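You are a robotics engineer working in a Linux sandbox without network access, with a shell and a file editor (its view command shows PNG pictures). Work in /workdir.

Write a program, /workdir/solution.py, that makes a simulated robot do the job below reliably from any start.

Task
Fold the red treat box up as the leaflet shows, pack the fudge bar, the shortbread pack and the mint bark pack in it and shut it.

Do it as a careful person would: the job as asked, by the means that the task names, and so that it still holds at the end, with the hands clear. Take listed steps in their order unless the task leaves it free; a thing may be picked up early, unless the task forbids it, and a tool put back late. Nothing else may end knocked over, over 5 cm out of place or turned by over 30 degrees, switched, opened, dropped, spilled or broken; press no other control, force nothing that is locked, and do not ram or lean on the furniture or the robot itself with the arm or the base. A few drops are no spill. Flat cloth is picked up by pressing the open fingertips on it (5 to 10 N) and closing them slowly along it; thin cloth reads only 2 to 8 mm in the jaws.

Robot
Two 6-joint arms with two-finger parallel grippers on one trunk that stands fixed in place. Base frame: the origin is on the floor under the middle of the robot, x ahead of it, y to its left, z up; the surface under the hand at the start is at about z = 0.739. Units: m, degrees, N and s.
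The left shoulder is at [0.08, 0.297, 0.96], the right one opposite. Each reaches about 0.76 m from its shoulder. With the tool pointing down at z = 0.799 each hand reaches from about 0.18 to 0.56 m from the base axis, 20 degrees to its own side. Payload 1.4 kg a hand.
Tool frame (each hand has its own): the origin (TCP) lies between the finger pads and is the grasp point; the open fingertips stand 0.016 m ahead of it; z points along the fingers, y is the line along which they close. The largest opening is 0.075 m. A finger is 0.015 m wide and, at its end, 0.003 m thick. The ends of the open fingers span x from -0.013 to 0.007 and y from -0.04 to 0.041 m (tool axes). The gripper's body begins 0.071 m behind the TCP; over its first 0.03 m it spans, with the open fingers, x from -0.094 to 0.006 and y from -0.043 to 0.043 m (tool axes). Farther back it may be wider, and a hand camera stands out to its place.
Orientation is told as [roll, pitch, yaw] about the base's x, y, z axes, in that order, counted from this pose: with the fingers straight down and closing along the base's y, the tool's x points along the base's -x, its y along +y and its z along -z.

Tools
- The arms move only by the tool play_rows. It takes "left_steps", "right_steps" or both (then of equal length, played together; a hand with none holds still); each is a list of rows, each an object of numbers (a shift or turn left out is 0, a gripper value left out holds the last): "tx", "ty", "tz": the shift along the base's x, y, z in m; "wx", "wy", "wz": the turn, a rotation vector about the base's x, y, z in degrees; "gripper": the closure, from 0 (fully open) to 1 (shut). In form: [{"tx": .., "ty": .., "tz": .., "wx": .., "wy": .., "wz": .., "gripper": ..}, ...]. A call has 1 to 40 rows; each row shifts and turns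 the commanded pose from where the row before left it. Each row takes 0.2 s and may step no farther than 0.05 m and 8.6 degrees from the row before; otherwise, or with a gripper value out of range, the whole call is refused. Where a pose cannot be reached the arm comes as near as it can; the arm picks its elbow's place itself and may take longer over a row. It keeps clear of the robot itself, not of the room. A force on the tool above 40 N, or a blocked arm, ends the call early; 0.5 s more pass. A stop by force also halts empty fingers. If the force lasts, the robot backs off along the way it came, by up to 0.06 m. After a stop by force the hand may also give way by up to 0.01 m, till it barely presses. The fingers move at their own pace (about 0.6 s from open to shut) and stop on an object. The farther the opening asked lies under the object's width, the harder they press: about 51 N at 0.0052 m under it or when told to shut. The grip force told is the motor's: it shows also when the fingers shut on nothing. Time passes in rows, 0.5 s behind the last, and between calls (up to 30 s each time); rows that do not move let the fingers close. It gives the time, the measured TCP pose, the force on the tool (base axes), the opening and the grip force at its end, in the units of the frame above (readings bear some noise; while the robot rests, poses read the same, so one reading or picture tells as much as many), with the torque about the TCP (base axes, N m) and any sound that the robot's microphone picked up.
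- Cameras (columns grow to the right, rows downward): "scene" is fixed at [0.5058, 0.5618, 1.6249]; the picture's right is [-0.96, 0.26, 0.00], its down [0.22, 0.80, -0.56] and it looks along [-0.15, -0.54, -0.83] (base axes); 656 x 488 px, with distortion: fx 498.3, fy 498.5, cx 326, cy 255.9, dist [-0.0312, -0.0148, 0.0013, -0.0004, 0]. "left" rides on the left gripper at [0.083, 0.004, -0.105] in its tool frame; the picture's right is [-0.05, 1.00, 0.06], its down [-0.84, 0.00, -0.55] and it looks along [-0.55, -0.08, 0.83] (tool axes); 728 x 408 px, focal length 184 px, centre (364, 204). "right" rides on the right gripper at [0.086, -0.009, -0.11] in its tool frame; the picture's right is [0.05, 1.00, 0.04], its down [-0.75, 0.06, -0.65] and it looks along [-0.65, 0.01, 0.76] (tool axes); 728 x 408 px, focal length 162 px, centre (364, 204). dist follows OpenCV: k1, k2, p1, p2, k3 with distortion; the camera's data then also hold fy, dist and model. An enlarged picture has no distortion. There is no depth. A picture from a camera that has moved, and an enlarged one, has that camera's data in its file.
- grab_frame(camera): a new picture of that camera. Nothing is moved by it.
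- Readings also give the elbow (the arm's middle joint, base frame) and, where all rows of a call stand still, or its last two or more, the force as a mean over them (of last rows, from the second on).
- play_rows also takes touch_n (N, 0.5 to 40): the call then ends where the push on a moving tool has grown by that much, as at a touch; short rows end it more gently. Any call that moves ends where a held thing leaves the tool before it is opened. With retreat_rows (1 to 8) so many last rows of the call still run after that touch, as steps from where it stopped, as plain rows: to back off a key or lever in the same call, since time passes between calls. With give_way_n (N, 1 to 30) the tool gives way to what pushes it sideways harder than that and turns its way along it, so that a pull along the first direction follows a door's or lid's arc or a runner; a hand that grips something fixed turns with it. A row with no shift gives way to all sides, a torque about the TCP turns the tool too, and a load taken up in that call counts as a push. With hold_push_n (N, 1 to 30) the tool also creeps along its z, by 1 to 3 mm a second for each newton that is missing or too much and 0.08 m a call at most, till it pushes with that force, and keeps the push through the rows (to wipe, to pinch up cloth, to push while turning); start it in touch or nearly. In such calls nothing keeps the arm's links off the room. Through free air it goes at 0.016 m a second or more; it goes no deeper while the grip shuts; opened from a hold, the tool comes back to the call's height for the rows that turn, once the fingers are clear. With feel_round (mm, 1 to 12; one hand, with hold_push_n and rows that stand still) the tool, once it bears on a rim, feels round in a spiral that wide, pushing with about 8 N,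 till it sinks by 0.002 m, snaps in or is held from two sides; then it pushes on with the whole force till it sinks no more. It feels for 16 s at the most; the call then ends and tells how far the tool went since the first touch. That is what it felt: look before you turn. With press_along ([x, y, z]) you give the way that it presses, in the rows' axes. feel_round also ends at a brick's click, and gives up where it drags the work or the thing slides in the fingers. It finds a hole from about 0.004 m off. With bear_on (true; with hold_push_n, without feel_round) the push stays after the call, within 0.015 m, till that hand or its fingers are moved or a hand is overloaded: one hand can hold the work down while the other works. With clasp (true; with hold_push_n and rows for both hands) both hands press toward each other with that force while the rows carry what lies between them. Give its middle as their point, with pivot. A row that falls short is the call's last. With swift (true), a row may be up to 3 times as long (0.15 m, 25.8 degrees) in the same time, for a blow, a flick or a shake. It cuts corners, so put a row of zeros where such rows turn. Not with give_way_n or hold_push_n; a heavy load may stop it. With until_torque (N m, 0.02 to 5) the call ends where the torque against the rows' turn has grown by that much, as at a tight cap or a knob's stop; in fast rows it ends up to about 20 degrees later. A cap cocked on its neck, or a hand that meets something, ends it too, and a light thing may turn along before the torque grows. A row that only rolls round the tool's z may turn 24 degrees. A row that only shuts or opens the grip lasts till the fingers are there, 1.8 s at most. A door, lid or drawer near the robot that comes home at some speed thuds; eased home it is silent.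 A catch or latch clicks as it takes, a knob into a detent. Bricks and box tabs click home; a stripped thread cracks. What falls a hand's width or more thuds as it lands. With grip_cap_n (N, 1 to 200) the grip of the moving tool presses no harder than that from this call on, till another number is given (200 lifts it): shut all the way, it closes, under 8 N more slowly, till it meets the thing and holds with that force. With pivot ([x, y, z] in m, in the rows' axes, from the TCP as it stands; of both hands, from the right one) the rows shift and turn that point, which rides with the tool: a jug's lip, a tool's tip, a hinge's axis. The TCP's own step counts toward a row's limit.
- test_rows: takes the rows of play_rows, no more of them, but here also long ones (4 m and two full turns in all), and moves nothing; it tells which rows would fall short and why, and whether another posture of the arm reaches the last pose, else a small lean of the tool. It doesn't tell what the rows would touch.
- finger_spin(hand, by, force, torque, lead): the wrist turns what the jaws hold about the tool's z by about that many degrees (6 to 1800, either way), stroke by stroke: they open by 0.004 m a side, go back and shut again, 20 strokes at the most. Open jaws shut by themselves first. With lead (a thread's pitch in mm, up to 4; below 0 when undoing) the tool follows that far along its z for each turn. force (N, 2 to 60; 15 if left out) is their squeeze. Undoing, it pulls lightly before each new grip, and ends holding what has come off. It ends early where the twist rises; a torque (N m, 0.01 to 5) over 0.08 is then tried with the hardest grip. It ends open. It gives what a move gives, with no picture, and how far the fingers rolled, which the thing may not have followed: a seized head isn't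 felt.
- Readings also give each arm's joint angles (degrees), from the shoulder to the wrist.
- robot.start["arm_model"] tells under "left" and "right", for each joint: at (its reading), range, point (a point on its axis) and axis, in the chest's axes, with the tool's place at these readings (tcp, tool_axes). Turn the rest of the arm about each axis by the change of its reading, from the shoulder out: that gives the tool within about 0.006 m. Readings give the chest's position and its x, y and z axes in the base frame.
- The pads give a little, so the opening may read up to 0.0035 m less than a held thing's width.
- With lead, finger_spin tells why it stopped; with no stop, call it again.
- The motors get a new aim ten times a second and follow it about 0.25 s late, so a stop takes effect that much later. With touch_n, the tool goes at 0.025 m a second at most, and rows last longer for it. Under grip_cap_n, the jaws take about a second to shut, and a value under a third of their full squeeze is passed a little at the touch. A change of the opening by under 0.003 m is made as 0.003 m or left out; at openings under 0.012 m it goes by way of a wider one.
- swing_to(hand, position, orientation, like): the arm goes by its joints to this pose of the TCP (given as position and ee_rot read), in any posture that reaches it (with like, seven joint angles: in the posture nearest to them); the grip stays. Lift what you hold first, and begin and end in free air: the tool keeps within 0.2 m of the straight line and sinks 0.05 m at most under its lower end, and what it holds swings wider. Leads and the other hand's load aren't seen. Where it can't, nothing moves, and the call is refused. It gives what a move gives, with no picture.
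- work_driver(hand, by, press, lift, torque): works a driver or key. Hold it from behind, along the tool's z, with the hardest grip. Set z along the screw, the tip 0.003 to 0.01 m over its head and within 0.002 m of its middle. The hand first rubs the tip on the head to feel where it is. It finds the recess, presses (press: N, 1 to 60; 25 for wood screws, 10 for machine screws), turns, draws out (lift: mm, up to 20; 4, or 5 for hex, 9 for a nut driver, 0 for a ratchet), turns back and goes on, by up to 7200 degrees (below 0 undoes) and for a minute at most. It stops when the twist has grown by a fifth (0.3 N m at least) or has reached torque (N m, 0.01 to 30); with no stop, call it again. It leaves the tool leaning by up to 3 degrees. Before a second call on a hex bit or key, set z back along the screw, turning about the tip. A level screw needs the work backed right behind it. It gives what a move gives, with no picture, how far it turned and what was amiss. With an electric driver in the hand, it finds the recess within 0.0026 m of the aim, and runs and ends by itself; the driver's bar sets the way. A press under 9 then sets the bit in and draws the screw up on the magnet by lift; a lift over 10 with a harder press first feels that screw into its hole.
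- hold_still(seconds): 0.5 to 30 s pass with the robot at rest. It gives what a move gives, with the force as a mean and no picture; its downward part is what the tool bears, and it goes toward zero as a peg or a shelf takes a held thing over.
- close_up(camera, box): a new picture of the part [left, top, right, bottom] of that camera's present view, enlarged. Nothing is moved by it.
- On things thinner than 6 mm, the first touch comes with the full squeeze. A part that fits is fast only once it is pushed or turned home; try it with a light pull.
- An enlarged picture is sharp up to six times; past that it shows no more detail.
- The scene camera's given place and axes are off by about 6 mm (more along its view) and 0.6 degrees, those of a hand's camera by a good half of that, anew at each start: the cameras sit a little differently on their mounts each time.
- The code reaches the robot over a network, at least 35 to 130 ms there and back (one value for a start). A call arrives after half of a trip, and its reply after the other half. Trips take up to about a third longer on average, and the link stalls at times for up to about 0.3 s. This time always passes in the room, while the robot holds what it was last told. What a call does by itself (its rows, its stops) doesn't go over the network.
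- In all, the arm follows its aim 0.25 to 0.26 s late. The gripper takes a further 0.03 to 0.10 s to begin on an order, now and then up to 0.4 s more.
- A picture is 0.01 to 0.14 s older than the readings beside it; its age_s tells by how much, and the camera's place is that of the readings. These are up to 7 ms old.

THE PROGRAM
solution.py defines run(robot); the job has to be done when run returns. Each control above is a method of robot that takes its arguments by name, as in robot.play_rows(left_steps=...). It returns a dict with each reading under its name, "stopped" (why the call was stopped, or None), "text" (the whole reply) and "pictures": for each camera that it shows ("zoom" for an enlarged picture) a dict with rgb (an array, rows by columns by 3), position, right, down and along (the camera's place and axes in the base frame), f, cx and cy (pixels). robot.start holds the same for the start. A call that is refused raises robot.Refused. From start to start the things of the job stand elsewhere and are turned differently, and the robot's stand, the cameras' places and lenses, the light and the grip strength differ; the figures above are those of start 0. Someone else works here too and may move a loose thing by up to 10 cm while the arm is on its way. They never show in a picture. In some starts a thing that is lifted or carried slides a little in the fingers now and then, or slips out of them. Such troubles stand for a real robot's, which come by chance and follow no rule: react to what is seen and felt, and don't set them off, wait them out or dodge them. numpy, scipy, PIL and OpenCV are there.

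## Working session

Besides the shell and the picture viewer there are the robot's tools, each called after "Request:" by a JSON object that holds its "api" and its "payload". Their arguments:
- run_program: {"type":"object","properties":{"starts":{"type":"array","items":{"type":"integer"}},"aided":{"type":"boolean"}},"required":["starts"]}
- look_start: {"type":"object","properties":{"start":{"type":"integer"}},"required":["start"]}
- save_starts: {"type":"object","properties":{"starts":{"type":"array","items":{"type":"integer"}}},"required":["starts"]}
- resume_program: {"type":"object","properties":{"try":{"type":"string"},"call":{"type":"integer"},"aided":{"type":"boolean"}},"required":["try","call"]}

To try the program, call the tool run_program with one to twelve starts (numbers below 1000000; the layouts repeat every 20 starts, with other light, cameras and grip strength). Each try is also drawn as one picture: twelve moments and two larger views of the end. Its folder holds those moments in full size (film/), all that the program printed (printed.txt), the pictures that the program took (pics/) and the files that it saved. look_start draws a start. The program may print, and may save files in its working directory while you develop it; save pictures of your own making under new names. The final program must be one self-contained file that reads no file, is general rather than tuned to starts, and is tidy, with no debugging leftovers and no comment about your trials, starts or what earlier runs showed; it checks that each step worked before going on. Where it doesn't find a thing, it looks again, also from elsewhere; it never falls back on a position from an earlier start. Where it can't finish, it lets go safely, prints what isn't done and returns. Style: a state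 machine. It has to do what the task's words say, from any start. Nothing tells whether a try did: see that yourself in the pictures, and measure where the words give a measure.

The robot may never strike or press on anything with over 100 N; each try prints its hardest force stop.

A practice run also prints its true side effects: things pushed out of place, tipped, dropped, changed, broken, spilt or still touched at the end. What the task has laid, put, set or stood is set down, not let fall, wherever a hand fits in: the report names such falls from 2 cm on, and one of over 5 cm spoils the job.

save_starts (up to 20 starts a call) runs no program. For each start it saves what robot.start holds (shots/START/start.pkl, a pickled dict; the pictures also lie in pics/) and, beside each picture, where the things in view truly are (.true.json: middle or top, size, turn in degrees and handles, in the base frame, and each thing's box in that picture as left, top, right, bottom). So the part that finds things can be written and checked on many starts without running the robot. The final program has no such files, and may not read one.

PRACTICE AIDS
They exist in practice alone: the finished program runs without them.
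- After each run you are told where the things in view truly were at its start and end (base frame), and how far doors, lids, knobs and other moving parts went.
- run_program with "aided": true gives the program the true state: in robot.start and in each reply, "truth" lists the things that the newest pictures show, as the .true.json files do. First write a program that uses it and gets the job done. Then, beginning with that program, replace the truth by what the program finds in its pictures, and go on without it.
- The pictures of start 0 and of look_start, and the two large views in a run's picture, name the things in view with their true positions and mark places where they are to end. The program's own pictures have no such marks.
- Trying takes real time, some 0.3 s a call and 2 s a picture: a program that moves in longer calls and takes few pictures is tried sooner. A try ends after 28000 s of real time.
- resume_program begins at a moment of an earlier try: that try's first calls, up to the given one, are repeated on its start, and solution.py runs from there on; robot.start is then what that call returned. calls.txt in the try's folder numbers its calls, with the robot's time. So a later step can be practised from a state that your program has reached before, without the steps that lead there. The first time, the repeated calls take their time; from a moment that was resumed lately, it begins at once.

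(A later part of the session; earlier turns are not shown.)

```bash
cd /workdir && wc -l src/*.py && cat src/a_kin.py src/b_box.py src/c_arm.py
```

```text
   150 src/a_kin.py
   147 src/b_box.py
   133 src/c_arm.py
   127 src/d_rig.py
   282 src/e_plan.py
   311 src/f_eye.py
   143 src/g_room.py
   207 src/h_bench.py
   685 src/i_steps.py
   175 src/j_job.py
  2360 total
import itertools
import math
import re
from contextlib import suppress
from typing import NamedTuple

import cv2
import numpy as np
from scipy import ndimage
from scipy.spatial import KDTree
from scipy.spatial.transform import Rotation

MM = 0.001
UP = np.array([0.0, 0.0, 1.0])
TOOL_DOWN = np.diag([-1.0, 1.0, -1.0])


def unit(v):
    v = np.asarray(v, float)
    return v / np.linalg.norm(v, axis=-1, keepdims=True)


def cos(degrees):
    return math.cos(math.radians(degrees))


def sin(degrees):
    return math.sin(math.radians(degrees))


def asin(ratio):
    return math.degrees(math.asin(max(-1, min(ratio, 1))))


def heading(T):
    return math.degrees(math.atan2(T[1, 0], T[0, 0]))


def rotvec_matrix(w):
    return cv2.Rodrigues(np.asarray(w, float))[0]


def matrix_rotvec(R):
    return Rotation.from_matrix(R).as_rotvec()


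def turn(axis, degrees):
    return rotvec_matrix(unit(axis) * math.radians(degrees))


def pose(R=None, p=None):
    R = np.eye(3) if R is None else R
    p = np.zeros(3) if p is None else np.asarray(p, float)
    T = np.zeros(np.broadcast_shapes(R.shape[:-2], p.shape[:-1]) + (4, 4))
    T[..., :3, :3], T[..., :3, 3], T[..., 3, 3] = R, p, 1
    return T


def inverse(T):
    R = np.swapaxes(T[..., :3, :3], -1, -2)
    return pose(R, -(R @ T[..., :3, 3:])[..., 0])


def apply(T, points):
    """A point, or rows of points, moved by a pose or by each of a stack of poses."""
    points = np.asarray(points, float)
    if points.ndim == 1:
        return T[..., :3, :3] @ points + T[..., :3, 3]
    return points @ np.swapaxes(T[..., :3, :3], -1, -2) + T[..., None, :3, 3]


def about(point, axis, degrees):
    R = turn(axis, degrees)
    return pose(R, np.asarray(point, float) - R @ point)


def blend(A, B, s):
    w = matrix_rotvec(B[:3, :3] @ A[:3, :3].T)
    return pose(rotvec_matrix(w * s) @ A[:3, :3], A[:3, 3] + s * (B[:3, 3] - A[:3, 3]))


def gap(A, B):
    """Shift and rotation vector (radians) that lead from pose A to pose B."""
    return np.r_[B[:3, 3] - A[:3, 3], matrix_rotvec(B[:3, :3] @ A[:3, :3].T)]


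def spin(axis, angle):
    """Rotation matrices about the x (0), y (1) or z (2) axis for an array of angles."""
    angle = np.asarray(angle, float)
    R = np.zeros(angle.shape + (3, 3))
    i, j = (axis + 1) % 3, (axis + 2) % 3
    R[..., axis, axis] = 1
    R[..., i, i] = R[..., j, j] = np.cos(angle)
    R[..., j, i] = np.sin(angle)
    R[..., i, j] = -R[..., j, i]
    return R


class Chain:
    """Closed-form kinematics of one arm. Joint angles are in radians; all methods take stacks, too."""
    JOINTS = [0, 1, 3, 4, 5, 6]
    SHOULDER = np.array([0.02, 0, 0])
    UPPER = np.array([0, 0, 0.264])
    FORE = np.array([0.245, 0, 0.06])
    NECK = np.array([0, 0, -0.074])
    WRIST = np.array([-0.044, 0, -0.1663])

    def __init__(self, model, chest):
        self.low, self.high = np.radians(model['range'])[self.JOINTS].T
        self.root = np.array(chest) + np.array(model['point'][0]) * [1, 1, 0]
        self.side = np.sign(self.root[1])

    def links(self, q):
        """Poses of the upper arm, the forearm, the neck (at the wrist) and the tool."""
        q = np.moveaxis(np.asarray(q, float), -1, 0)
        yaw = spin(2, -self.side * q[0])
        upper = pose(yaw @ spin(1, q[1]), self.root + yaw @ self.SHOULDER)
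        fore = upper @ pose(spin(1, q[2] - math.pi / 2), self.UPPER)
        neck = fore @ pose(spin(1, q[3] - math.pi / 2), self.FORE) @ pose(None, self.NECK)
        hand = spin(0, self.side * (q[4] - math.pi / 2)) @ spin(2, self.side * q[5]) @ TOOL_DOWN
        return upper, fore, neck, neck @ pose(hand, -hand @ self.WRIST)

    def forward(self, q):
        return self.links(q)[3]

    def axes(self, q):
        """The tool's pose, a point on each joint's axis and the axes."""
        upper, fore, neck, tool = self.links(q)
        across, wrist = upper[..., :3, 1], neck[..., :3, 3]
        points = self.root, upper[..., :3, 3], fore[..., :3, 3], apply(fore, self.FORE), wrist, wrist
        axes = -self.side * UP, across, across, across, self.side * neck[..., :3, 0], -self.side * tool[..., :3, 2]
        return tool, np.stack(np.broadcast_arrays(*points), -2), np.stack(np.broadcast_arrays(*axes), -2)

    def solve(self, tool):
        """Joint angles for a tool pose and the least room that they have to a joint's end."""
        R = tool[..., :3, :3]
        wrist = tool[..., :3, 3] + R @ self.WRIST - self.root
        azimuth = np.arctan2(wrist[..., 1], wrist[..., 0])
        local = spin(2, -azimuth) @ R @ TOOL_DOWN
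        pitch = np.arctan2(local[..., 0, 2], local[..., 2, 2])
        hand = spin(1, -pitch) @ local
        out = np.hypot(wrist[..., 0], wrist[..., 1]) - self.SHOULDER[0] - self.NECK[2] * np.sin(pitch)
        up = wrist[..., 2] - self.NECK[2] * np.cos(pitch)
        a, b, c = self.UPPER[2], np.linalg.norm(self.FORE), np.hypot(out, up)
        shoulder = np.arctan2(out, up) - np.arccos(np.clip((a * a + c * c - b * b) / (2 * a * c), -1, 1))
        elbow = np.arccos(np.clip((c * c - a * a - b * b) / (2 * a * b), -1, 1)) + math.asin(self.FORE[2] / b)
        q = np.stack([-self.side * azimuth, shoulder, elbow, pitch + math.pi - shoulder - elbow,
                      math.pi / 2 + self.side * np.arctan2(-hand[..., 1, 2], hand[..., 2, 2]),
                      self.side * np.arctan2(-hand[..., 0, 1], hand[..., 0, 0])], axis=-1)
        return q, np.minimum(np.minimum(q - self.low, self.high - q).min(axis=-1), 20 * (a + b - c))


# The blank in its own frame, in mm: u across, v from the front wall to the lid, w up.
HALF_CARD = 1.5


def mirrored(outline):
    return [(-u, v) for u, v in reversed(outline)]


def symmetric(half):
    return half + mirrored(half)


def build_panels():
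    """name: (parent, a point on the crease, the crease's axis, anticlockwise outline)"""
    east, west = (1, 0, 0), (-1, 0, 0)
    panels = {
        'base': (None, None, None, symmetric([(86.5, -91.6), (86.5, 91.6)])),
        'front': ('base', (0, -91.6), west, symmetric([(88, -140.5), (88, -96), (86.5, -91.6)])),
        'top': ('front', (0, -140.5), west, symmetric([(84.5, -147.5), (84.5, -140.5)])),
        'inner': ('top', (0, -147.5), west, symmetric(
            [(29.5, -194.2), (33, -197.2), (63.5, -197.2), (67, -194.2), (81, -194.2), (84.5, -147.5)])),
        'back': ('base', (0, 91.6), east, symmetric([(86.5, 91.6), (86.5, 140.7)])),
        'lid': ('back', (0, 140.7), east, symmetric([(82.2, 140.7), (82.2, 313.8)])),
        'flap': ('lid', (0, 313.8), east, symmetric([(77, 313.8), (65.5, 354)])),
    }
    right = {
        'side': ('base', (86.5, 0), (0, -1, 0),
                 [(86.5, -88.3), (135.6, -88.3), (135.6, 88.3), (86.5, 88.3)]),
        'front ear': ('side', (0, -88.3), west,
                      [(90, -147.2), (123.8, -147.2), (133.7, -127.7), (133.7, -88.3), (90, -88.3)]),
        'back ear': ('side', (0, 88.3), east,
                     [(90, 88.3), (133.7, 88.3), (133.7, 124.8), (123.8, 144.3), (90, 144.3)]),
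        'wing': ('lid', (82.2, 0), (0, -1, 0),
                 [(82.2, 147), (90, 149), (98, 153.7), (106.5, 163), (115, 176), (122.8, 191.5),
                  (122.8, 290.5), (82.2, 306.5)]),
    }
    for name, (parent, (u, v), axis, outline) in right.items():
        panels[name + '+'] = (parent + '+' * (parent == 'side'), (u, v), axis, outline)
        panels[name + '-'] = (parent + '-' * (parent == 'side'), (-u, v), (axis[0], -axis[1], 0),
                              mirrored(outline))
    return panels


PANELS = build_panels()
CREASES = list(PANELS)[1:]


def lineage(name):
    """A panel and the panels that it hangs on."""
    return [name] + lineage(PANELS[name][0]) if name else []


def panel_poses(angles):
    """Pose of each panel in the box frame (m) for the given crease angles (degrees)."""
    poses = {}
    for name, (parent, point, axis, _) in PANELS.items():
        poses[name] = np.eye(4) if parent is None else \
            poses[parent] @ about(np.r_[point, 0] * MM, axis, angles.get(name, 0.0))
    return poses


def build_surfaces(spacing=5.0):
    """Each panel's bounding planes and which of them show bare card; points and tangents along its outline."""
    slabs, rim = {}, []
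    for index, (name, panel) in enumerate(PANELS.items()):
        outline = np.array(panel[3])
        corners = np.sort(cv2.convexHull(outline.astype(np.float32), returnPoints=False).ravel())
        planes, bare = [(0, 0, 1, HALF_CARD * MM), (0, 0, -1, HALF_CARD * MM)], [False, False]
        for i, j in zip(corners, np.roll(corners, -1)):
            a, b = outline[i], outline[j]
            tangent = unit(b - a)
            normal = np.array([tangent[1], -tangent[0]])
            planes.append((*normal, 0, normal @ a * MM))
            outward = normal * np.sign(a)
            bare.append(outward[0] > 0.5 if name[-1] in '+-' else name in ('flap', 'inner') and outward[1] > 0.9)
            count = int(np.linalg.norm(b - a) / spacing) if (j - i) % len(outline) == 1 else 0
            rim += [(index, *(a + (b - a) * (n + 0.5) / count) * MM, 0, *tangent, 0) for n in range(count)]
        slabs[name] = np.array(planes), np.array(bare)
    rim = np.array(rim)
    return slabs, rim[:, 0].astype(int), rim[:, 1:4], rim[:, 4:]


SLABS, RIM_PANEL, RIM_POINT, RIM_TANGENT = build_surfaces()
RIM_MOVED_BY = np.array([[crease in lineage(name) for crease in CREASES] for name in PANELS])[RIM_PANEL]


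def moved_by(creases):
    """Which of the outline's points move with any of the creases."""
    return RIM_MOVED_BY[:, [CREASES.index(name) for name in creases]].any(axis=1)


def panel_frames(box, angles):
    return box @ np.array(list(panel_poses(angles).values()))


def rim_points(frames):
    return (frames[RIM_PANEL, :3, :3] @ RIM_POINT[..., None])[..., 0] + frames[RIM_PANEL, :3, 3]


def cast(frames, origin, rays):
    """For rays from one point: 1 where they meet red card first, 0 where a bare edge or nothing."""
    flat = rays.reshape(-1, 3).T.astype(np.float32)
    nearness, red = np.zeros((2, flat.shape[1]), np.float32)
    for T, (planes, bare) in zip(frames, SLABS.values()):
        normals = planes[:, :3] @ T[:3, :3].T
        depth = planes[:, 3] - normals @ (origin - T[:3, 3])
        crossings = (normals / depth[:, None]).astype(np.float32) @ flat
        entry = crossings[depth < 0].min(axis=0, initial=np.inf)
        hit = entry > np.maximum(crossings[depth > 0].max(axis=0), nearness)
        nearness[hit] = entry[hit]
        red[hit] = (crossings[(depth < 0) & bare].min(axis=0, initial=np.inf) > entry)[hit]
    return red.reshape(rays.shape[:-1])


class View:
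    """A picture with its camera; the pose has x right, y down and z along the view."""

    def __init__(self, picture):
        axes = np.array([picture['right'], picture['down'], picture['along']]).T
        self.told = pose(Rotation.from_matrix(axes).as_matrix(), picture['position'])
        self.pose = self.told.copy()
        self.focal = np.array([picture['f'], picture.get('fy', picture['f'])])
        self.centre = np.array([picture['cx'], picture['cy']]) - 0.5
        self.rgb = picture['rgb']
        self.size = np.array(self.rgb.shape[1::-1])
        if 'dist' in picture:
            matrix = np.r_[np.c_[np.diag(self.focal), self.centre], [[0, 0, 1]]]
            self.rgb = cv2.undistort(self.rgb, matrix, np.array(picture['dist'], float))

    def project(self, points):
        local = (np.asarray(points, float) - self.pose[:3, 3]) @ self.pose[:3, :3]
        return local[..., :2] / np.maximum(local[..., 2:], 1e-5) * self.focal + self.centre

    def rays(self, pixels):
        flat = (pixels - self.centre) / self.focal
        return unit(flat @ self.pose[:3, :2].T + self.pose[:3, 2])

    def inside(self, pixels, margin=2):
        return ((pixels >= margin) & (pixels <= self.size - 1 - margin)).all(axis=-1)


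def sample(image, pixels):
    grid = np.clip(pixels, -1e4, 1e4).astype(np.float32).reshape(len(pixels), -1, 2)
    values = cv2.remap(image, grid, None, cv2.INTER_LINEAR, borderMode=cv2.BORDER_REPLICATE)
    return values.reshape(pixels.shape[:-1] + image.shape[2:])


HANDS = ('left', 'right')
OTHER = {'left': 'right', 'right': 'left'}
TIP = 0.016
FULL_OPENING = 0.075


# The arm as capsules, in mm: link, two ends, radius.
LIMBS = np.array([(3, 7, 0, 12, -50, 0, -59, 8), (3, 3, 56, -83, 3, -56, -83, 6), (3, -92, 64, -76, -92, -64, -76, 8),
                  (3, -45, 0, -120, -45, 0, -168, 31), (3, -8, 0, -118, 98, 0, -122, 10),
                  (2, 27, 0, 14, 73, 0, -4, 32), (2, 72, 0, 22, -3, 0, 62, 31), (2, 9, 1, 62, 9, -1, 62, 48),
                  (1, 30, 0, 61, 250, 0, 55, 33), (0, 0, 0, 0, 0, 0, 264, 36)])
LIMB_BEADS = 0, 0, 0, 3, 9, 3, 3, 1, 10, 9
TRUNK_FRONT = 0.162
PLATE_HEIGHTS = 0.82, 0.85


def segment_distance(a0, a1, b0, b1):
    u, v, w = a1 - a0, b1 - b0, a0 - b0
    uu, uv, vv, uw, vw = ((x * y).sum(-1) for x, y in ((u, u), (u, v), (v, v), (u, w), (v, w)))
    s = np.clip((uv * vw - vv * uw) / (uu * vv - uv * uv + 1e-14), 0, 1)
    t = np.clip((uv * s + vw) / vv, 0, 1)
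    s = np.clip((uv * t - uw) / uu, 0, 1)
    return np.linalg.norm(w + s[..., None] * u - t[..., None] * v, axis=-1)


def limb_ends(chain, q):
    """Both ends of every capsule, shaped (..., capsule, 2, 3)."""
    frames = np.stack(chain.links(q), axis=-3)[..., LIMBS[:, 0], :, :]
    ends = LIMBS[:, 1:7].reshape(-1, 2, 3) * MM
    return ends @ np.swapaxes(frames[..., :3, :3], -1, -2) + frames[..., None, :3, 3]


def arms_clearance(one, other):
    a, b = one[..., :, None, :, :], other[..., None, :, :, :]
    distance = segment_distance(a[..., 0, :], a[..., 1, :], b[..., 0, :], b[..., 1, :])
    return (distance - (LIMBS[:, 7, None] + LIMBS[:, 7]) * MM).min(axis=(-1, -2))


def trunk_clearance(ends):
    """How far hand and wrist keep from the plate that the arms stand on, and from the shoulders above it."""
    x, y, z = np.moveaxis(ends[..., :8, :, :], -1, 0)
    ahead, above = x - TRUNK_FRONT + np.maximum(np.abs(y) - 0.42, 0) * 3, z - 0.905
    plate = np.hypot(np.maximum(ahead, 0), np.maximum(above, 0)) + np.minimum(np.maximum(ahead, above), 0)
    return (np.minimum(plate, ahead + 0.07) - LIMBS[:8, 7, None] * MM).min(axis=(-1, -2))


class Arm:
    """One arm: its readings, its commanded pose and the errors that lie between them and the truth.

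    Poses that the rest of the program deals in are true poses of the fingertip frame, which is the
    tool frame moved to the end of the fingers."""
    # Base shift and tilt, joint offsets, sag per N m, camera shift and tilt, posture-bound rest.
    ERROR_MEAN = np.r_[np.zeros(12), np.radians([0, 0.03, 0.06, 0.6, 0.6, 0.6]), np.zeros(12)]
    ERROR_SPREAD = np.r_[[0.006] * 3, np.radians([0.8, 1.0, 0.3]), np.radians([1, 1.2, 1.2, 1.5, 2, 1.5]),
                         np.radians([0.001, 0.05, 0.08, 0.2, 0.4, 0.4]), [0.004, 0.003, 0.008],
                         np.radians([0.4] * 3), [0.0009] * 3, np.radians([0.2] * 3)]
    FRICTION_LAG = np.radians([0.35, 0.55, 0.27, 0.58, 0.62, 0.6])
    LAG_PER_NM = np.radians([0, 0.055, 0.12, 0.28, 0.2, 0])
    STIFFNESS = np.array([78.0, 76.0, 74.0, 9.0, 9.0, 9.0])
    WEIGHTS = 9.81 * np.array([0, 1.47, 0.98, 0.47, 0.40, 0.6])
    MASS_SHARES = np.diag([1, 0.5, 0.5, 0.3, 0, 0]) + np.diag([0, 0.5, 0.5, 0.7, 1], 1)

    def __init__(self, name, start):
        self.name = name
        self.chain = Chain(start['arm_model'][name], start['chest position'])
        self.errors = self.ERROR_MEAN.copy()
        self.push = np.zeros(6)
        self.lead = np.zeros(6)
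        self.read(start)
        self.commanded = self.reading.copy()
        self.aim = self.q.copy()
        self.jaws = self.opening
        self.mount = inverse(self.reading) @ View(start['pictures'][name]).told

    def read(self, reply):
        turned = Rotation.from_euler('xyz', reply[self.name + '_ee_rot'], degrees=True).as_matrix()
        self.reading = pose(turned @ TOOL_DOWN, reply[self.name + '_position'])
        self.q = self.chain.solve(self.reading)[0]
        self.force = np.array(reply[self.name + '_contact_force'])
        self.opening = reply[self.name + '_opening']

    def gravity_torque(self, q):
        tool, points, axes = self.chain.axes(q)
        centres = self.MASS_SHARES @ points
        centres[..., 5, :] = apply(tool, [-0.04, 0, -0.075])
        outward = np.triu(np.ones((6, 6))) * self.WEIGHTS
        lever = outward @ centres - points * outward.sum(axis=1)[:, None]
        return lever[..., 0] * axes[..., 1] - lever[..., 1] * axes[..., 0]

    def push_torque(self, q, push):
        """Joint torques for a push: a force and where it acts in the fingertip frame."""
        tool, points, axes = self.chain.axes(q)
        contact = apply(tool, [0, 0, TIP]) + (tool[..., :3, :3] @ push[..., 3:, None])[..., 0]
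        return (np.cross(axes, contact[..., None, :] - points) * push[..., None, :3]).sum(axis=-1)

    def strain(self, q, push):
        """How far the joints must be sent beyond q for a push."""
        return self.push_torque(q, push) / self.STIFFNESS

    def loaded(self):
        """The joint readings less what the links give under the present push."""
        return self.q - self.push_torque(self.q, self.push) * self.ERROR_MEAN[12:18]

    def lag(self, q):
        return self.FRICTION_LAG + self.LAG_PER_NM * np.abs(self.gravity_torque(q))

    def wrist_pose(self, q, errors=None):
        e = self.errors if errors is None else errors
        bent = self.chain.forward(q + e[6:12] + e[12:18] * self.gravity_torque(q))
        shoulder = self.chain.root - 0.041 * UP
        tilt = rotvec_matrix(e[3:6])
        return pose(tilt, shoulder - tilt @ shoulder + e[:3]) @ bent @ pose(rotvec_matrix(e[27:30]), e[24:27])

    def camera_pose(self, errors=None):
        e = self.errors if errors is None else errors
        shifted = pose(rotvec_matrix(e[21:24]) @ self.mount[:3, :3], self.mount[:3, 3] + e[18:21])
        return self.wrist_pose(self.loaded(), e) @ shifted

    def tip_pose(self, q=None):
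        return self.wrist_pose(self.loaded() if q is None else q) @ pose(None, [0, 0, TIP])

    def miss(self, point=(0, 0, 0)):
        """How far a point of the fingertip frame is from where it was sent."""
        return apply(self.tip_pose(), point) - apply(self.tip_pose(self.aim), point)

    def joints_for(self, target):
        """Joint readings at which the fingertips are truly at the target, and their room."""
        q, room = self.chain.solve(target @ pose(None, [0, 0, -TIP]))
        for _ in range(3):
            q, room = self.chain.solve(target @ inverse(self.tip_pose(q)) @ self.chain.forward(q))
        return q, room
```

```bash
cd /workdir && cat src/d_rig.py src/e_plan.py
```

```text
class Trouble(Exception):
    """A step did not go as planned."""


class Outdated(Exception):
    """A thing no longer lies where it did when the step was planned; nothing has been touched yet."""


class Stop(NamedTuple):
    """A point of a hand's path in the base frame; push is a force and where on the hand it acts."""
    pose: np.ndarray
    opening: float
    push: np.ndarray = np.zeros(6)
    speed: float = 0.08


class Rig:
    """Moves both arms along fingertip paths, making up for their errors and their friction."""
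    ROW_S = 0.2
    JAW_RATE = 0.06

    def __init__(self, robot):
        self.robot = robot
        self.arms = {hand: Arm(hand, robot.start) for hand in HANDS}
        self.reply = robot.start
        self.clicks = 0

    def move(self, paths, rest=0, **options):
        """paths: for each hand the stops to pass; the hands reach their n-th stops together."""
        last = {hand: Stop(arm.tip_pose(arm.aim), arm.jaws, arm.push) for hand, arm in self.arms.items()}
        tracks = {hand: [] for hand in paths}
        for stops in zip(*paths.values()):
            seconds = 0.0
            for hand, stop in zip(paths, stops):
                way = gap(last[hand].pose, stop.pose)
                seconds = max(seconds, np.linalg.norm(way[:3]) / stop.speed, np.linalg.norm(way[3:]) * 0.12 / stop.speed,
                              abs(stop.opening - last[hand].opening) / self.JAW_RATE,
                              np.linalg.norm(stop.push - last[hand].push) / 30)
            count = max(1, math.ceil(seconds / self.ROW_S - 0.05))
            for hand, stop in zip(paths, stops):
                A, last[hand] = last[hand], stop
                for s in np.arange(1, count + 1) / count:
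                    q, room = self.arms[hand].joints_for(blend(A.pose, stop.pose, s))
                    if room < -0.06:
                        raise Trouble(f'the {hand} hand cannot reach {np.round(stop.pose[:3, 3], 3).tolist()}')
                    tracks[hand].append((q, A.opening + s * (stop.opening - A.opening), A.push + s * (stop.push - A.push)))
        self.play(tracks, rest, **options)

    def swing(self, hand, route, opening, **options):
        """Through joint space by way of the given joint angles."""
        arm = self.arms[hand]
        track = []
        for a, b in zip([arm.aim] + list(route), route):
            pace = np.abs(b - a) / np.radians([30, 25, 25, 40, 45, 60])
            track += list(np.linspace(a, b, math.ceil(pace.max() / self.ROW_S) + 2)[1:])
        self.play({hand: [(q, opening, np.zeros(6)) for q in track]}, **options)
        self.anchor(hand)

    def anchor(self, hand):
        """Rows are relative, so an absolute order now and then keeps the commanded pose known."""
        arm = self.arms[hand]
        attitude = Rotation.from_matrix(arm.commanded[:3, :3] @ TOOL_DOWN).as_euler('xyz', degrees=True)
        with suppress(self.robot.Refused):
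            arm.read(self.robot.swing_to(hand=hand, position=arm.commanded[:3, 3].tolist(), orientation=attitude.tolist()))

    def play(self, tracks, rest=0, leads=None, **options):
        """tracks: for each hand and row the joint angles, the opening and the push."""
        rows = [{} for _ in next(iter(tracks.values()))]
        for hand, track in tracks.items():
            arm = self.arms[hand]
            for row, (q, opening, push) in zip(rows, track):
                strain, lag = arm.strain(q, push), arm.lag(q)
                urge = 12 * (q - arm.aim) + (strain - arm.strain(q, arm.push)) * [1, 1, 1, 0, 0, 0]
                arm.lead = np.clip(arm.lead + urge, -lag, lag) if leads is None else leads[hand]
                sent = np.clip(q + arm.lead + strain, arm.chain.low + 0.005, arm.chain.high - 0.005)
                arm.aim, arm.jaws, arm.push = q, opening, push
                row[hand] = arm.chain.forward(sent), opening
        self.send(rows + rows[-1:] * rest, **options)

    def send(self, rows, carrying=False, **options):
        """rows: for each row and hand the pose to command and the opening."""
        while rows:
            steps, reached = {hand: [] for hand in rows[0]}, []
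            before = {hand: self.arms[hand].commanded for hand in steps}
            for row in rows:
                ways = {hand: gap(before[hand], row[hand][0]) * np.repeat([1, 180 / math.pi], 3) for hand in row}
                parts = math.ceil(max(max(np.linalg.norm(w[:3]) / 0.049, np.linalg.norm(w[3:]) / 8.5, 1) for w in ways.values()))
                if len(reached) + parts > 40:
                    break
                reached += [len(set(reached))] * parts
                for hand, (before[hand], opening) in row.items():
                    step = dict(zip(('tx', 'ty', 'tz', 'wx', 'wy', 'wz'), (ways[hand] / parts).tolist()))
                    steps[hand] += [dict(step, gripper=float(np.clip(1 - opening / FULL_OPENING, 0, 1)))] * parts
            self.reply = self.robot.play_rows(**{hand + '_steps': steps[hand] for hand in steps}, **options)
            text = self.reply['text']
            self.clicks += sum(line.count('click') for line in text.splitlines() if 'heard' in line)
            extra = [l for l in text.split('\n') if not l.startswith(('left_', 'right_', 'time', 'chest', 'stops so')) and 'joints allow' not in l]  # DEV
            if extra: P('NOTE', [e[:150] for e in extra])  # DEV
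            cut = self.reply['stopped'] or 'out of reach' in text
            for hand, arm in self.arms.items():
                arm.read(self.reply)
                if hand in steps:
                    arm.commanded = arm.reading if cut else before[hand]
            if not cut:
                rows = rows[reached[-1] + 1:]
            elif 'left the tool' in text and not carrying:
                for hand in steps:
                    self.anchor(hand)
                row = re.search(r'stopped in row (\d+)', text)
                rows = rows[reached[min(int(row[1]), len(reached)) - 1 if row else -1]:]
            else:
                for hand in steps:
                    self.arms[hand].aim, self.arms[hand].push = self.arms[hand].q, np.zeros(6)
                raise Trouble('a hand fell short of its path')

    def settle(self, hand, within=0.0015, tries=4):
        """Nudges the joints against their friction till the fingertips are where they were sent."""
        arm = self.arms[hand]
        for _ in range(tries):
            if np.linalg.norm(arm.miss()) < within:
                break
            error = arm.aim - arm.loaded()
            sign = np.sign(error) * (np.abs(error) > np.radians([0.07, 0.07, 0.07, 0.12, 0.15, 0.4]))
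            lead = sign * np.maximum(sign * (arm.lead + error), 0.85 * arm.lag(arm.q))
            self.play({hand: [(arm.aim, arm.jaws, arm.push)]}, rest=1, leads={hand: lead})


def build_hand():
    """The hand as spheres in the fingertip frame (mm): centre, radius and which jaw moves it."""
    spheres = []
    for height, count in ((1, 2), (10, 2), (20, 3), (32, 4), (45, 4), (58, 4), (74, 5)):
        radius = np.interp(height, [0, 27, 66], [1.2, 3, 11.5])
        heel = np.interp(height, [0, 50, 72], [-5, -50, -92])
        for x in np.linspace(7 - radius, heel + radius, count):
            spheres += [(x, jaw * radius, -height, radius, jaw) for jaw in (-1, 1)]
    spheres += [(x, y, -102, 17, 0) for x in (-8, -44, -80) for y in (-42, -14, 14, 42)]
    spheres += [(-44, 0, -145, 32, 0), (20, 0, -135, 10, 0), (55, 0, -135, 10, 0), (92, 0, -132, 18, 0)]
    return np.array(spheres)


HAND_SPHERES = build_hand()
PACK_HALF = np.array([0.052, 0.021, 0.0105])
PACK_SPINE = np.linspace([-0.04, 0, 0], [0.04, 0, 0], 5)


class Block(NamedTuple):
    """A cuboid that the arms keep clear of."""
    pose: np.ndarray
    half: np.ndarray


def panel_blocks(box, angles, leave_out=()):
    blocks = []
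    for name, T in panel_poses(angles).items():
        if name not in leave_out:
            low, high = np.min(PANELS[name][3], axis=0), np.max(PANELS[name][3], axis=0)
            blocks.append(Block(box @ T @ pose(None, np.r_[low + high, 0] * MM / 2), np.r_[high - low, 3] * MM / 2))
    return blocks


class Scene(NamedTuple):
    """What the arms work on and keep clear of, as it is or as it will be."""
    box: np.ndarray
    angles: dict
    packs: dict
    room: 'Room'

    def after(self, angles):
        return self._replace(angles={**self.angles, **angles})

    def without(self, *names):
        return self._replace(packs={name: T for name, T in self.packs.items() if name not in names})

    def packed(self):
        return [name for name, T in self.packs.items() if np.abs((inverse(self.box) @ T)[:2, 3]).max() < 0.072]

    def card_clearance(self, spheres, leave_out=()):
        table = Block(self.box @ pose(None, [0, 0, -0.1 - HALF_CARD * MM]), np.array([2, 2, 0.1]))
        return block_clearance(*spheres, panel_blocks(self.box, self.angles, leave_out) + [table])

    def pack_clearance(self, spheres):
        return block_clearance(*spheres, [Block(T, PACK_HALF) for T in self.packs.values()])

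    def supports(self, points):
        """Whether the table is under points that are given in the box frame, in mm."""
        return self.room.inset(apply(self.box, np.asarray(points) * MM)).min() > 0.012


def hand_spheres(opening, bare=0.0):
    hand = HAND_SPHERES[-HAND_SPHERES[:, 2] >= bare]
    return hand[:, :3] * MM + np.outer(hand[:, 4], [0, opening / 2, 0]), hand[:, 3] * MM


def arm_spheres(arm, q, opening, bare=0.0, tip=None):
    """Centres and radii of spheres that cover hand, wrist and forearm, but for `bare` mm of the fingers."""
    local, radii = hand_spheres(opening, bare)
    tip = arm.tip_pose(q) if tip is None else tip
    ends = limb_ends(arm.chain, q)
    limbs = np.concatenate([ends[..., 5:7, 0, :], ends[..., 3:9, 1, :][..., [0, 2, 4], :],
                            np.linspace(ends[..., 8, 0, :], ends[..., 8, 1, :], 5, axis=-2)], axis=-2)
    true_from_read = tip @ pose(None, [0, 0, -TIP]) @ inverse(arm.chain.forward(q))
    return (np.concatenate([apply(tip, local), apply(true_from_read, limbs)], axis=-2),
            np.r_[radii, np.full(limbs.shape[-2], 0.038)])


def block_clearance(centres, radii, blocks):
    least = np.full(centres.shape[:-2], 1.0)
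    for block in blocks:
        beyond = np.abs((centres - block.pose[:3, 3]) @ block.pose[:3, :3]) - block.half
        distance = np.sqrt((np.maximum(beyond, 0) ** 2).sum(axis=-1))
        least = np.minimum(least, (distance - radii).min(axis=-1))
    return least


def attitudes(tilts, yaw_step=15):
    """Attitudes of the hand: leaning by the given angles to all sides, and turned about its own axis."""
    result = []
    for tilt in tilts:
        for way in range(0, 360 if tilt else 1, 30):
            lean = turn([cos(way), sin(way), 0], tilt)
            result += list(lean @ spin(2, np.radians(np.arange(0, 360, yaw_step))) @ TOOL_DOWN)
    return np.array(result)


ANY_WAY = attitudes((0, 12, 24, 36, 44))


def across(closing, leans, pointing=-UP):
    """Attitudes whose jaws close along a line, either way round, leaning about that line by the given angles."""
    return np.array([np.c_[np.cross(y, pointing), y, pointing] @ turn([0, 1, 0], lean)
                     for y in (unit(closing), -unit(closing)) for lean in leans])


def overhang(R, direction):
    """By how many degrees the leading edge of the shut fingers leans toward a level direction."""
    edges = R @ np.array([(x, y, -27) for x in (-24, 0) for y in (-3.7, 3.7)]).T
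    return np.degrees(np.arctan2(np.asarray(direction) @ edges, UP @ edges)).max(axis=-1)


class Key(NamedTuple):
    """A moment of a stroke, in the box frame and in mm.

    at: where the fingertip is; that is the middle between the two, unless `other` gives the direction
    from the working finger to the other one. turned: the hand's turn from its chosen attitude.
    angles: the creases that differ at this moment from what they are before the stroke."""
    at: tuple
    opening: float = 0.0
    force: tuple = (0, 0, 0)
    turned: np.ndarray = np.eye(3)
    other: tuple = (0, 0, 0)
    angles: dict = {}
    speed: float = 0.06
    squeeze: float = 0.0
    contact: tuple = (0, 0, 0)

    def stop(self, box, attitude):
        R = self.turned @ attitude
        contact = (self.contact - np.sign(R[..., 1] @ self.other)[..., None] * [0, self.opening / 2, 0]) * MM
        place = np.asarray(self.at) * MM - (R @ contact[..., None])[..., 0]
        force = np.broadcast_to(box[:3, :3] @ self.force, contact.shape)
        return Stop(box @ pose(R, place), max(self.opening - self.squeeze, 0) * MM,
                    np.concatenate([force, contact], -1), self.speed)


class Role(NamedTuple):
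    """One way for a hand to do its part: its keys, the attitudes to choose from and what each costs.

    touches: the panels that the last `depth` mm of the fingers may meet. stroke: what the keys stem from."""
    keys: list
    attitudes: np.ndarray
    cost: np.ndarray = 0.0
    touches: tuple = ()
    depth: float = 50.0
    stroke: object = None


class Part(NamedTuple):
    """A role as given to a hand."""
    hand: str
    attitude: np.ndarray
    role: Role
    merit: float
    limbs: np.ndarray


def shortfall(margin, enough):
    """Cost of a margin: none where it is enough, and growing steeply as it goes to zero."""
    return np.where(margin > 0, 10 * np.maximum(1 - margin / enough, 0) ** 2, np.inf)


class Planner:
    """Chooses hands and attitudes for strokes, and finds free ways between them."""

    def __init__(self, arms):
        self.arms = arms
        self.random = np.random.default_rng(0)
        self.why = []  # DEV

    def parts(self, scene, hand, role, states=({},), keep=40):
        """The best attitudes for a role; states are further crease angles to keep clear of at its last key."""
        arm = self.arms[hand]
        R, cost = role.attitudes, np.broadcast_to(role.cost, len(role.attitudes))
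        margins, limbs = np.ones((len(R), 5)), np.zeros((len(R), 0, 2, len(LIMBS), 2, 3))
        for key in role.keys:
            stop = key.stop(scene.box, R)
            q, room = arm.joints_for(stop.pose)
            both = np.stack([q, q + arm.strain(q, stop.push)], axis=1)
            room = np.minimum(room, np.minimum(both - arm.chain.low, arm.chain.high - both).min(axis=(1, 2)))
            ends = limb_ends(arm.chain, both)
            limbs = np.concatenate([limbs, ends[:, None]], axis=1)
            whole, lower, upper = (arm_spheres(arm, q, key.opening * MM, bare, stop.pose) for bare in (0, 15, role.depth))
            card = np.ones(len(R))
            for angles in states if key is role.keys[-1] else [{}]:
                then = scene.after({**key.angles, **angles})
                card = np.min([card, then.card_clearance(lower, role.touches),
                               then.card_clearance(upper, set(PANELS) - set(role.touches))], axis=0)
            margins = np.minimum(margins, np.c_[room - 0.035, trunk_clearance(ends).min(axis=1) - 0.004, card - 0.002,
                                                scene.pack_clearance(whole) - 0.002, scene.room.clearance(whole) - 0.003])
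            fit = (margins > 0).all(axis=1)
            if not fit.any():
                self.why.append((hand, I(key.at), I((margins > 0).sum(0)), I(margins[np.argmax((margins * [0.15, 1, 1, 1, 1]).min(1))] * [57, 1e3, 1e3, 1e3, 1e3])))  # DEV
                return []
            R, cost, margins, limbs = R[fit], cost[fit], margins[fit], limbs[fit]
        cost = cost + shortfall(margins, np.array([0.15, 0.02, 0.01, 0.01, 0.025])).sum(axis=1)
        order = list(np.argsort(cost))
        return [Part(hand, R[i], role, -cost[i], limbs[i]) for i in order[:keep // 2] + order[keep // 2:4 * keep:7]]

    def solo(self, scene, roles):
        """The best hand and attitude for one of the roles, which come in the order of preference."""
        best = None
        for role in roles:
            if best and best.merit > -np.min(role.cost) - 0.3:
                break
            for part in self.parts(scene, 'left', role, keep=2) + self.parts(scene, 'right', role, keep=2):
                if best is None or part.merit > best.merit:
                    best = part
        if best is None:
            raise Trouble('no hand can reach it')
        return [best]

    def duet(self, scene, works, helps, together=False):
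        """A part for each hand. The helper waits at its last key, unless both pass their keys together."""
        best, pair = -np.inf, None
        states = [{} if together else key.angles for role in works[:1] for key in role.keys]
        states = [s for i, s in enumerate(states) if s not in states[:i]]
        for worker, helper in (HANDS, HANDS[::-1]):
            working = [part for role in works for part in self.parts(scene, worker, role)]
            helping = [part for role in helps if working for part in self.parts(scene, helper, role, states)]
            self.why.append((worker, len(working), len(helping)))  # DEV
            if not helping:
                continue
            merits = np.array([part.merit for part in helping])
            others = np.array([part.limbs if together else part.limbs[-1:] for part in helping])
            for work in sorted(working, key=lambda part: -part.merit):
                hopeful = np.flatnonzero(work.merit + merits > best)
                if not len(hopeful):
                    break
                apart = np.ones(len(hopeful))
                for n in reversed(range(len(work.limbs))):
                    apart = np.minimum(apart, arms_clearance(others[hopeful, n * together], work.limbs[n]).min(axis=1))
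                    hopeful, apart = hopeful[apart > 0.012], apart[apart > 0.012]
                merit = work.merit + merits[hopeful] - shortfall(apart - 0.012, 0.03)
                if len(merit) and merit.max() > best:
                    best, other = merit.max(), helping[hopeful[merit.argmax()]]
                    pair = [work._replace(merit=best - other.merit), other]
        if pair is None:
            raise Trouble('the hands cannot both reach their places')
        return pair

    def clearances(self, scene, hand, q, opening, load=None):
        """How far joint angles keep an arm, and the points of a load in its fingertip frame, from each kind of thing."""
        arm, other = self.arms[hand], self.arms[OTHER[hand]]
        ends = limb_ends(arm.chain, q)
        centres, radii = spheres = arm_spheres(arm, q, opening)
        if load is not None:
            spheres = np.concatenate([centres, apply(arm.tip_pose(q), load)], axis=-2), np.r_[radii, [0.012] * len(load)]
        margins = [scene.card_clearance(spheres), scene.pack_clearance(spheres), scene.room.clearance(spheres) - 0.01,
                   trunk_clearance(ends) - 0.002]
        for held in (other.aim, other.chain.solve(other.commanded)[0]):
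            margins.append(arms_clearance(ends, limb_ends(other.chain, held)) - 0.012)
        return np.stack(margins, axis=-1)

    def route(self, scene, hand, goal, opening, load=None):
        """Joint angles to pass on a free way to the goal."""
        arm = self.arms[hand]
        ends = np.array([arm.aim, goal])
        at_ends = self.clearances(scene, hand, ends, opening, load) - 0.004
        if at_ends[1].min() < -0.014:
            raise Trouble(f'there is no room for the {hand} hand')
        routes = ends[None]
        for spread in (0.15, 0.3, 0.5, 0.7, 0.7, 0.7, 0.7):
            routes = routes[np.argsort(np.abs(np.diff(routes, axis=1)).sum(axis=(1, 2)))]
            for samples, kept in ((3, 40), (8, 8), (32, 1)):
                ways = np.linspace(routes[:, :-1], routes[:, 1:], samples, axis=2)
                from_ends = np.linalg.norm(ways[..., None, :] - ends, axis=-1)
                wanted = np.minimum((at_ends + 0.03 * from_ends[..., None]).min(axis=-2), 0.02)
                routes = routes[(self.clearances(scene, hand, ways, opening, load) >= wanted).all(axis=(1, 2, 3))][:kept]
            if len(routes):
                return routes[0, 1:]
            shares = np.sort(self.random.uniform(-0.2, 1.2, (150, 2, 1)).clip(0, 1), axis=1)
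            noise = self.random.normal(0, spread, (150, 1, 6)) + self.random.normal(0, spread / 2, (150, 2, 6))
            raised = self.random.uniform(0, 2 * spread, (150, 1, 1)) * np.array([0, -0.6, -0.4, 0.6, 0, 0])
            vias = ends[0] + shares * (goal - ends[0]) + noise * self.random.uniform(0, 1, (150, 1, 1)) + raised
            inset = np.array([0.1, 0.1, 0.1, 0.1, 0.35, 0.1])
            vias = np.clip(vias, arm.chain.low + inset + [0, 0, 0.5, 0, 0, 0], arm.chain.high - inset)
            routes = np.concatenate([np.tile(ends[:1], (150, 1, 1)), vias, np.tile(ends[1:], (150, 1, 1))], axis=1)
        raise Trouble(f'the {hand} hand has no free way')
```

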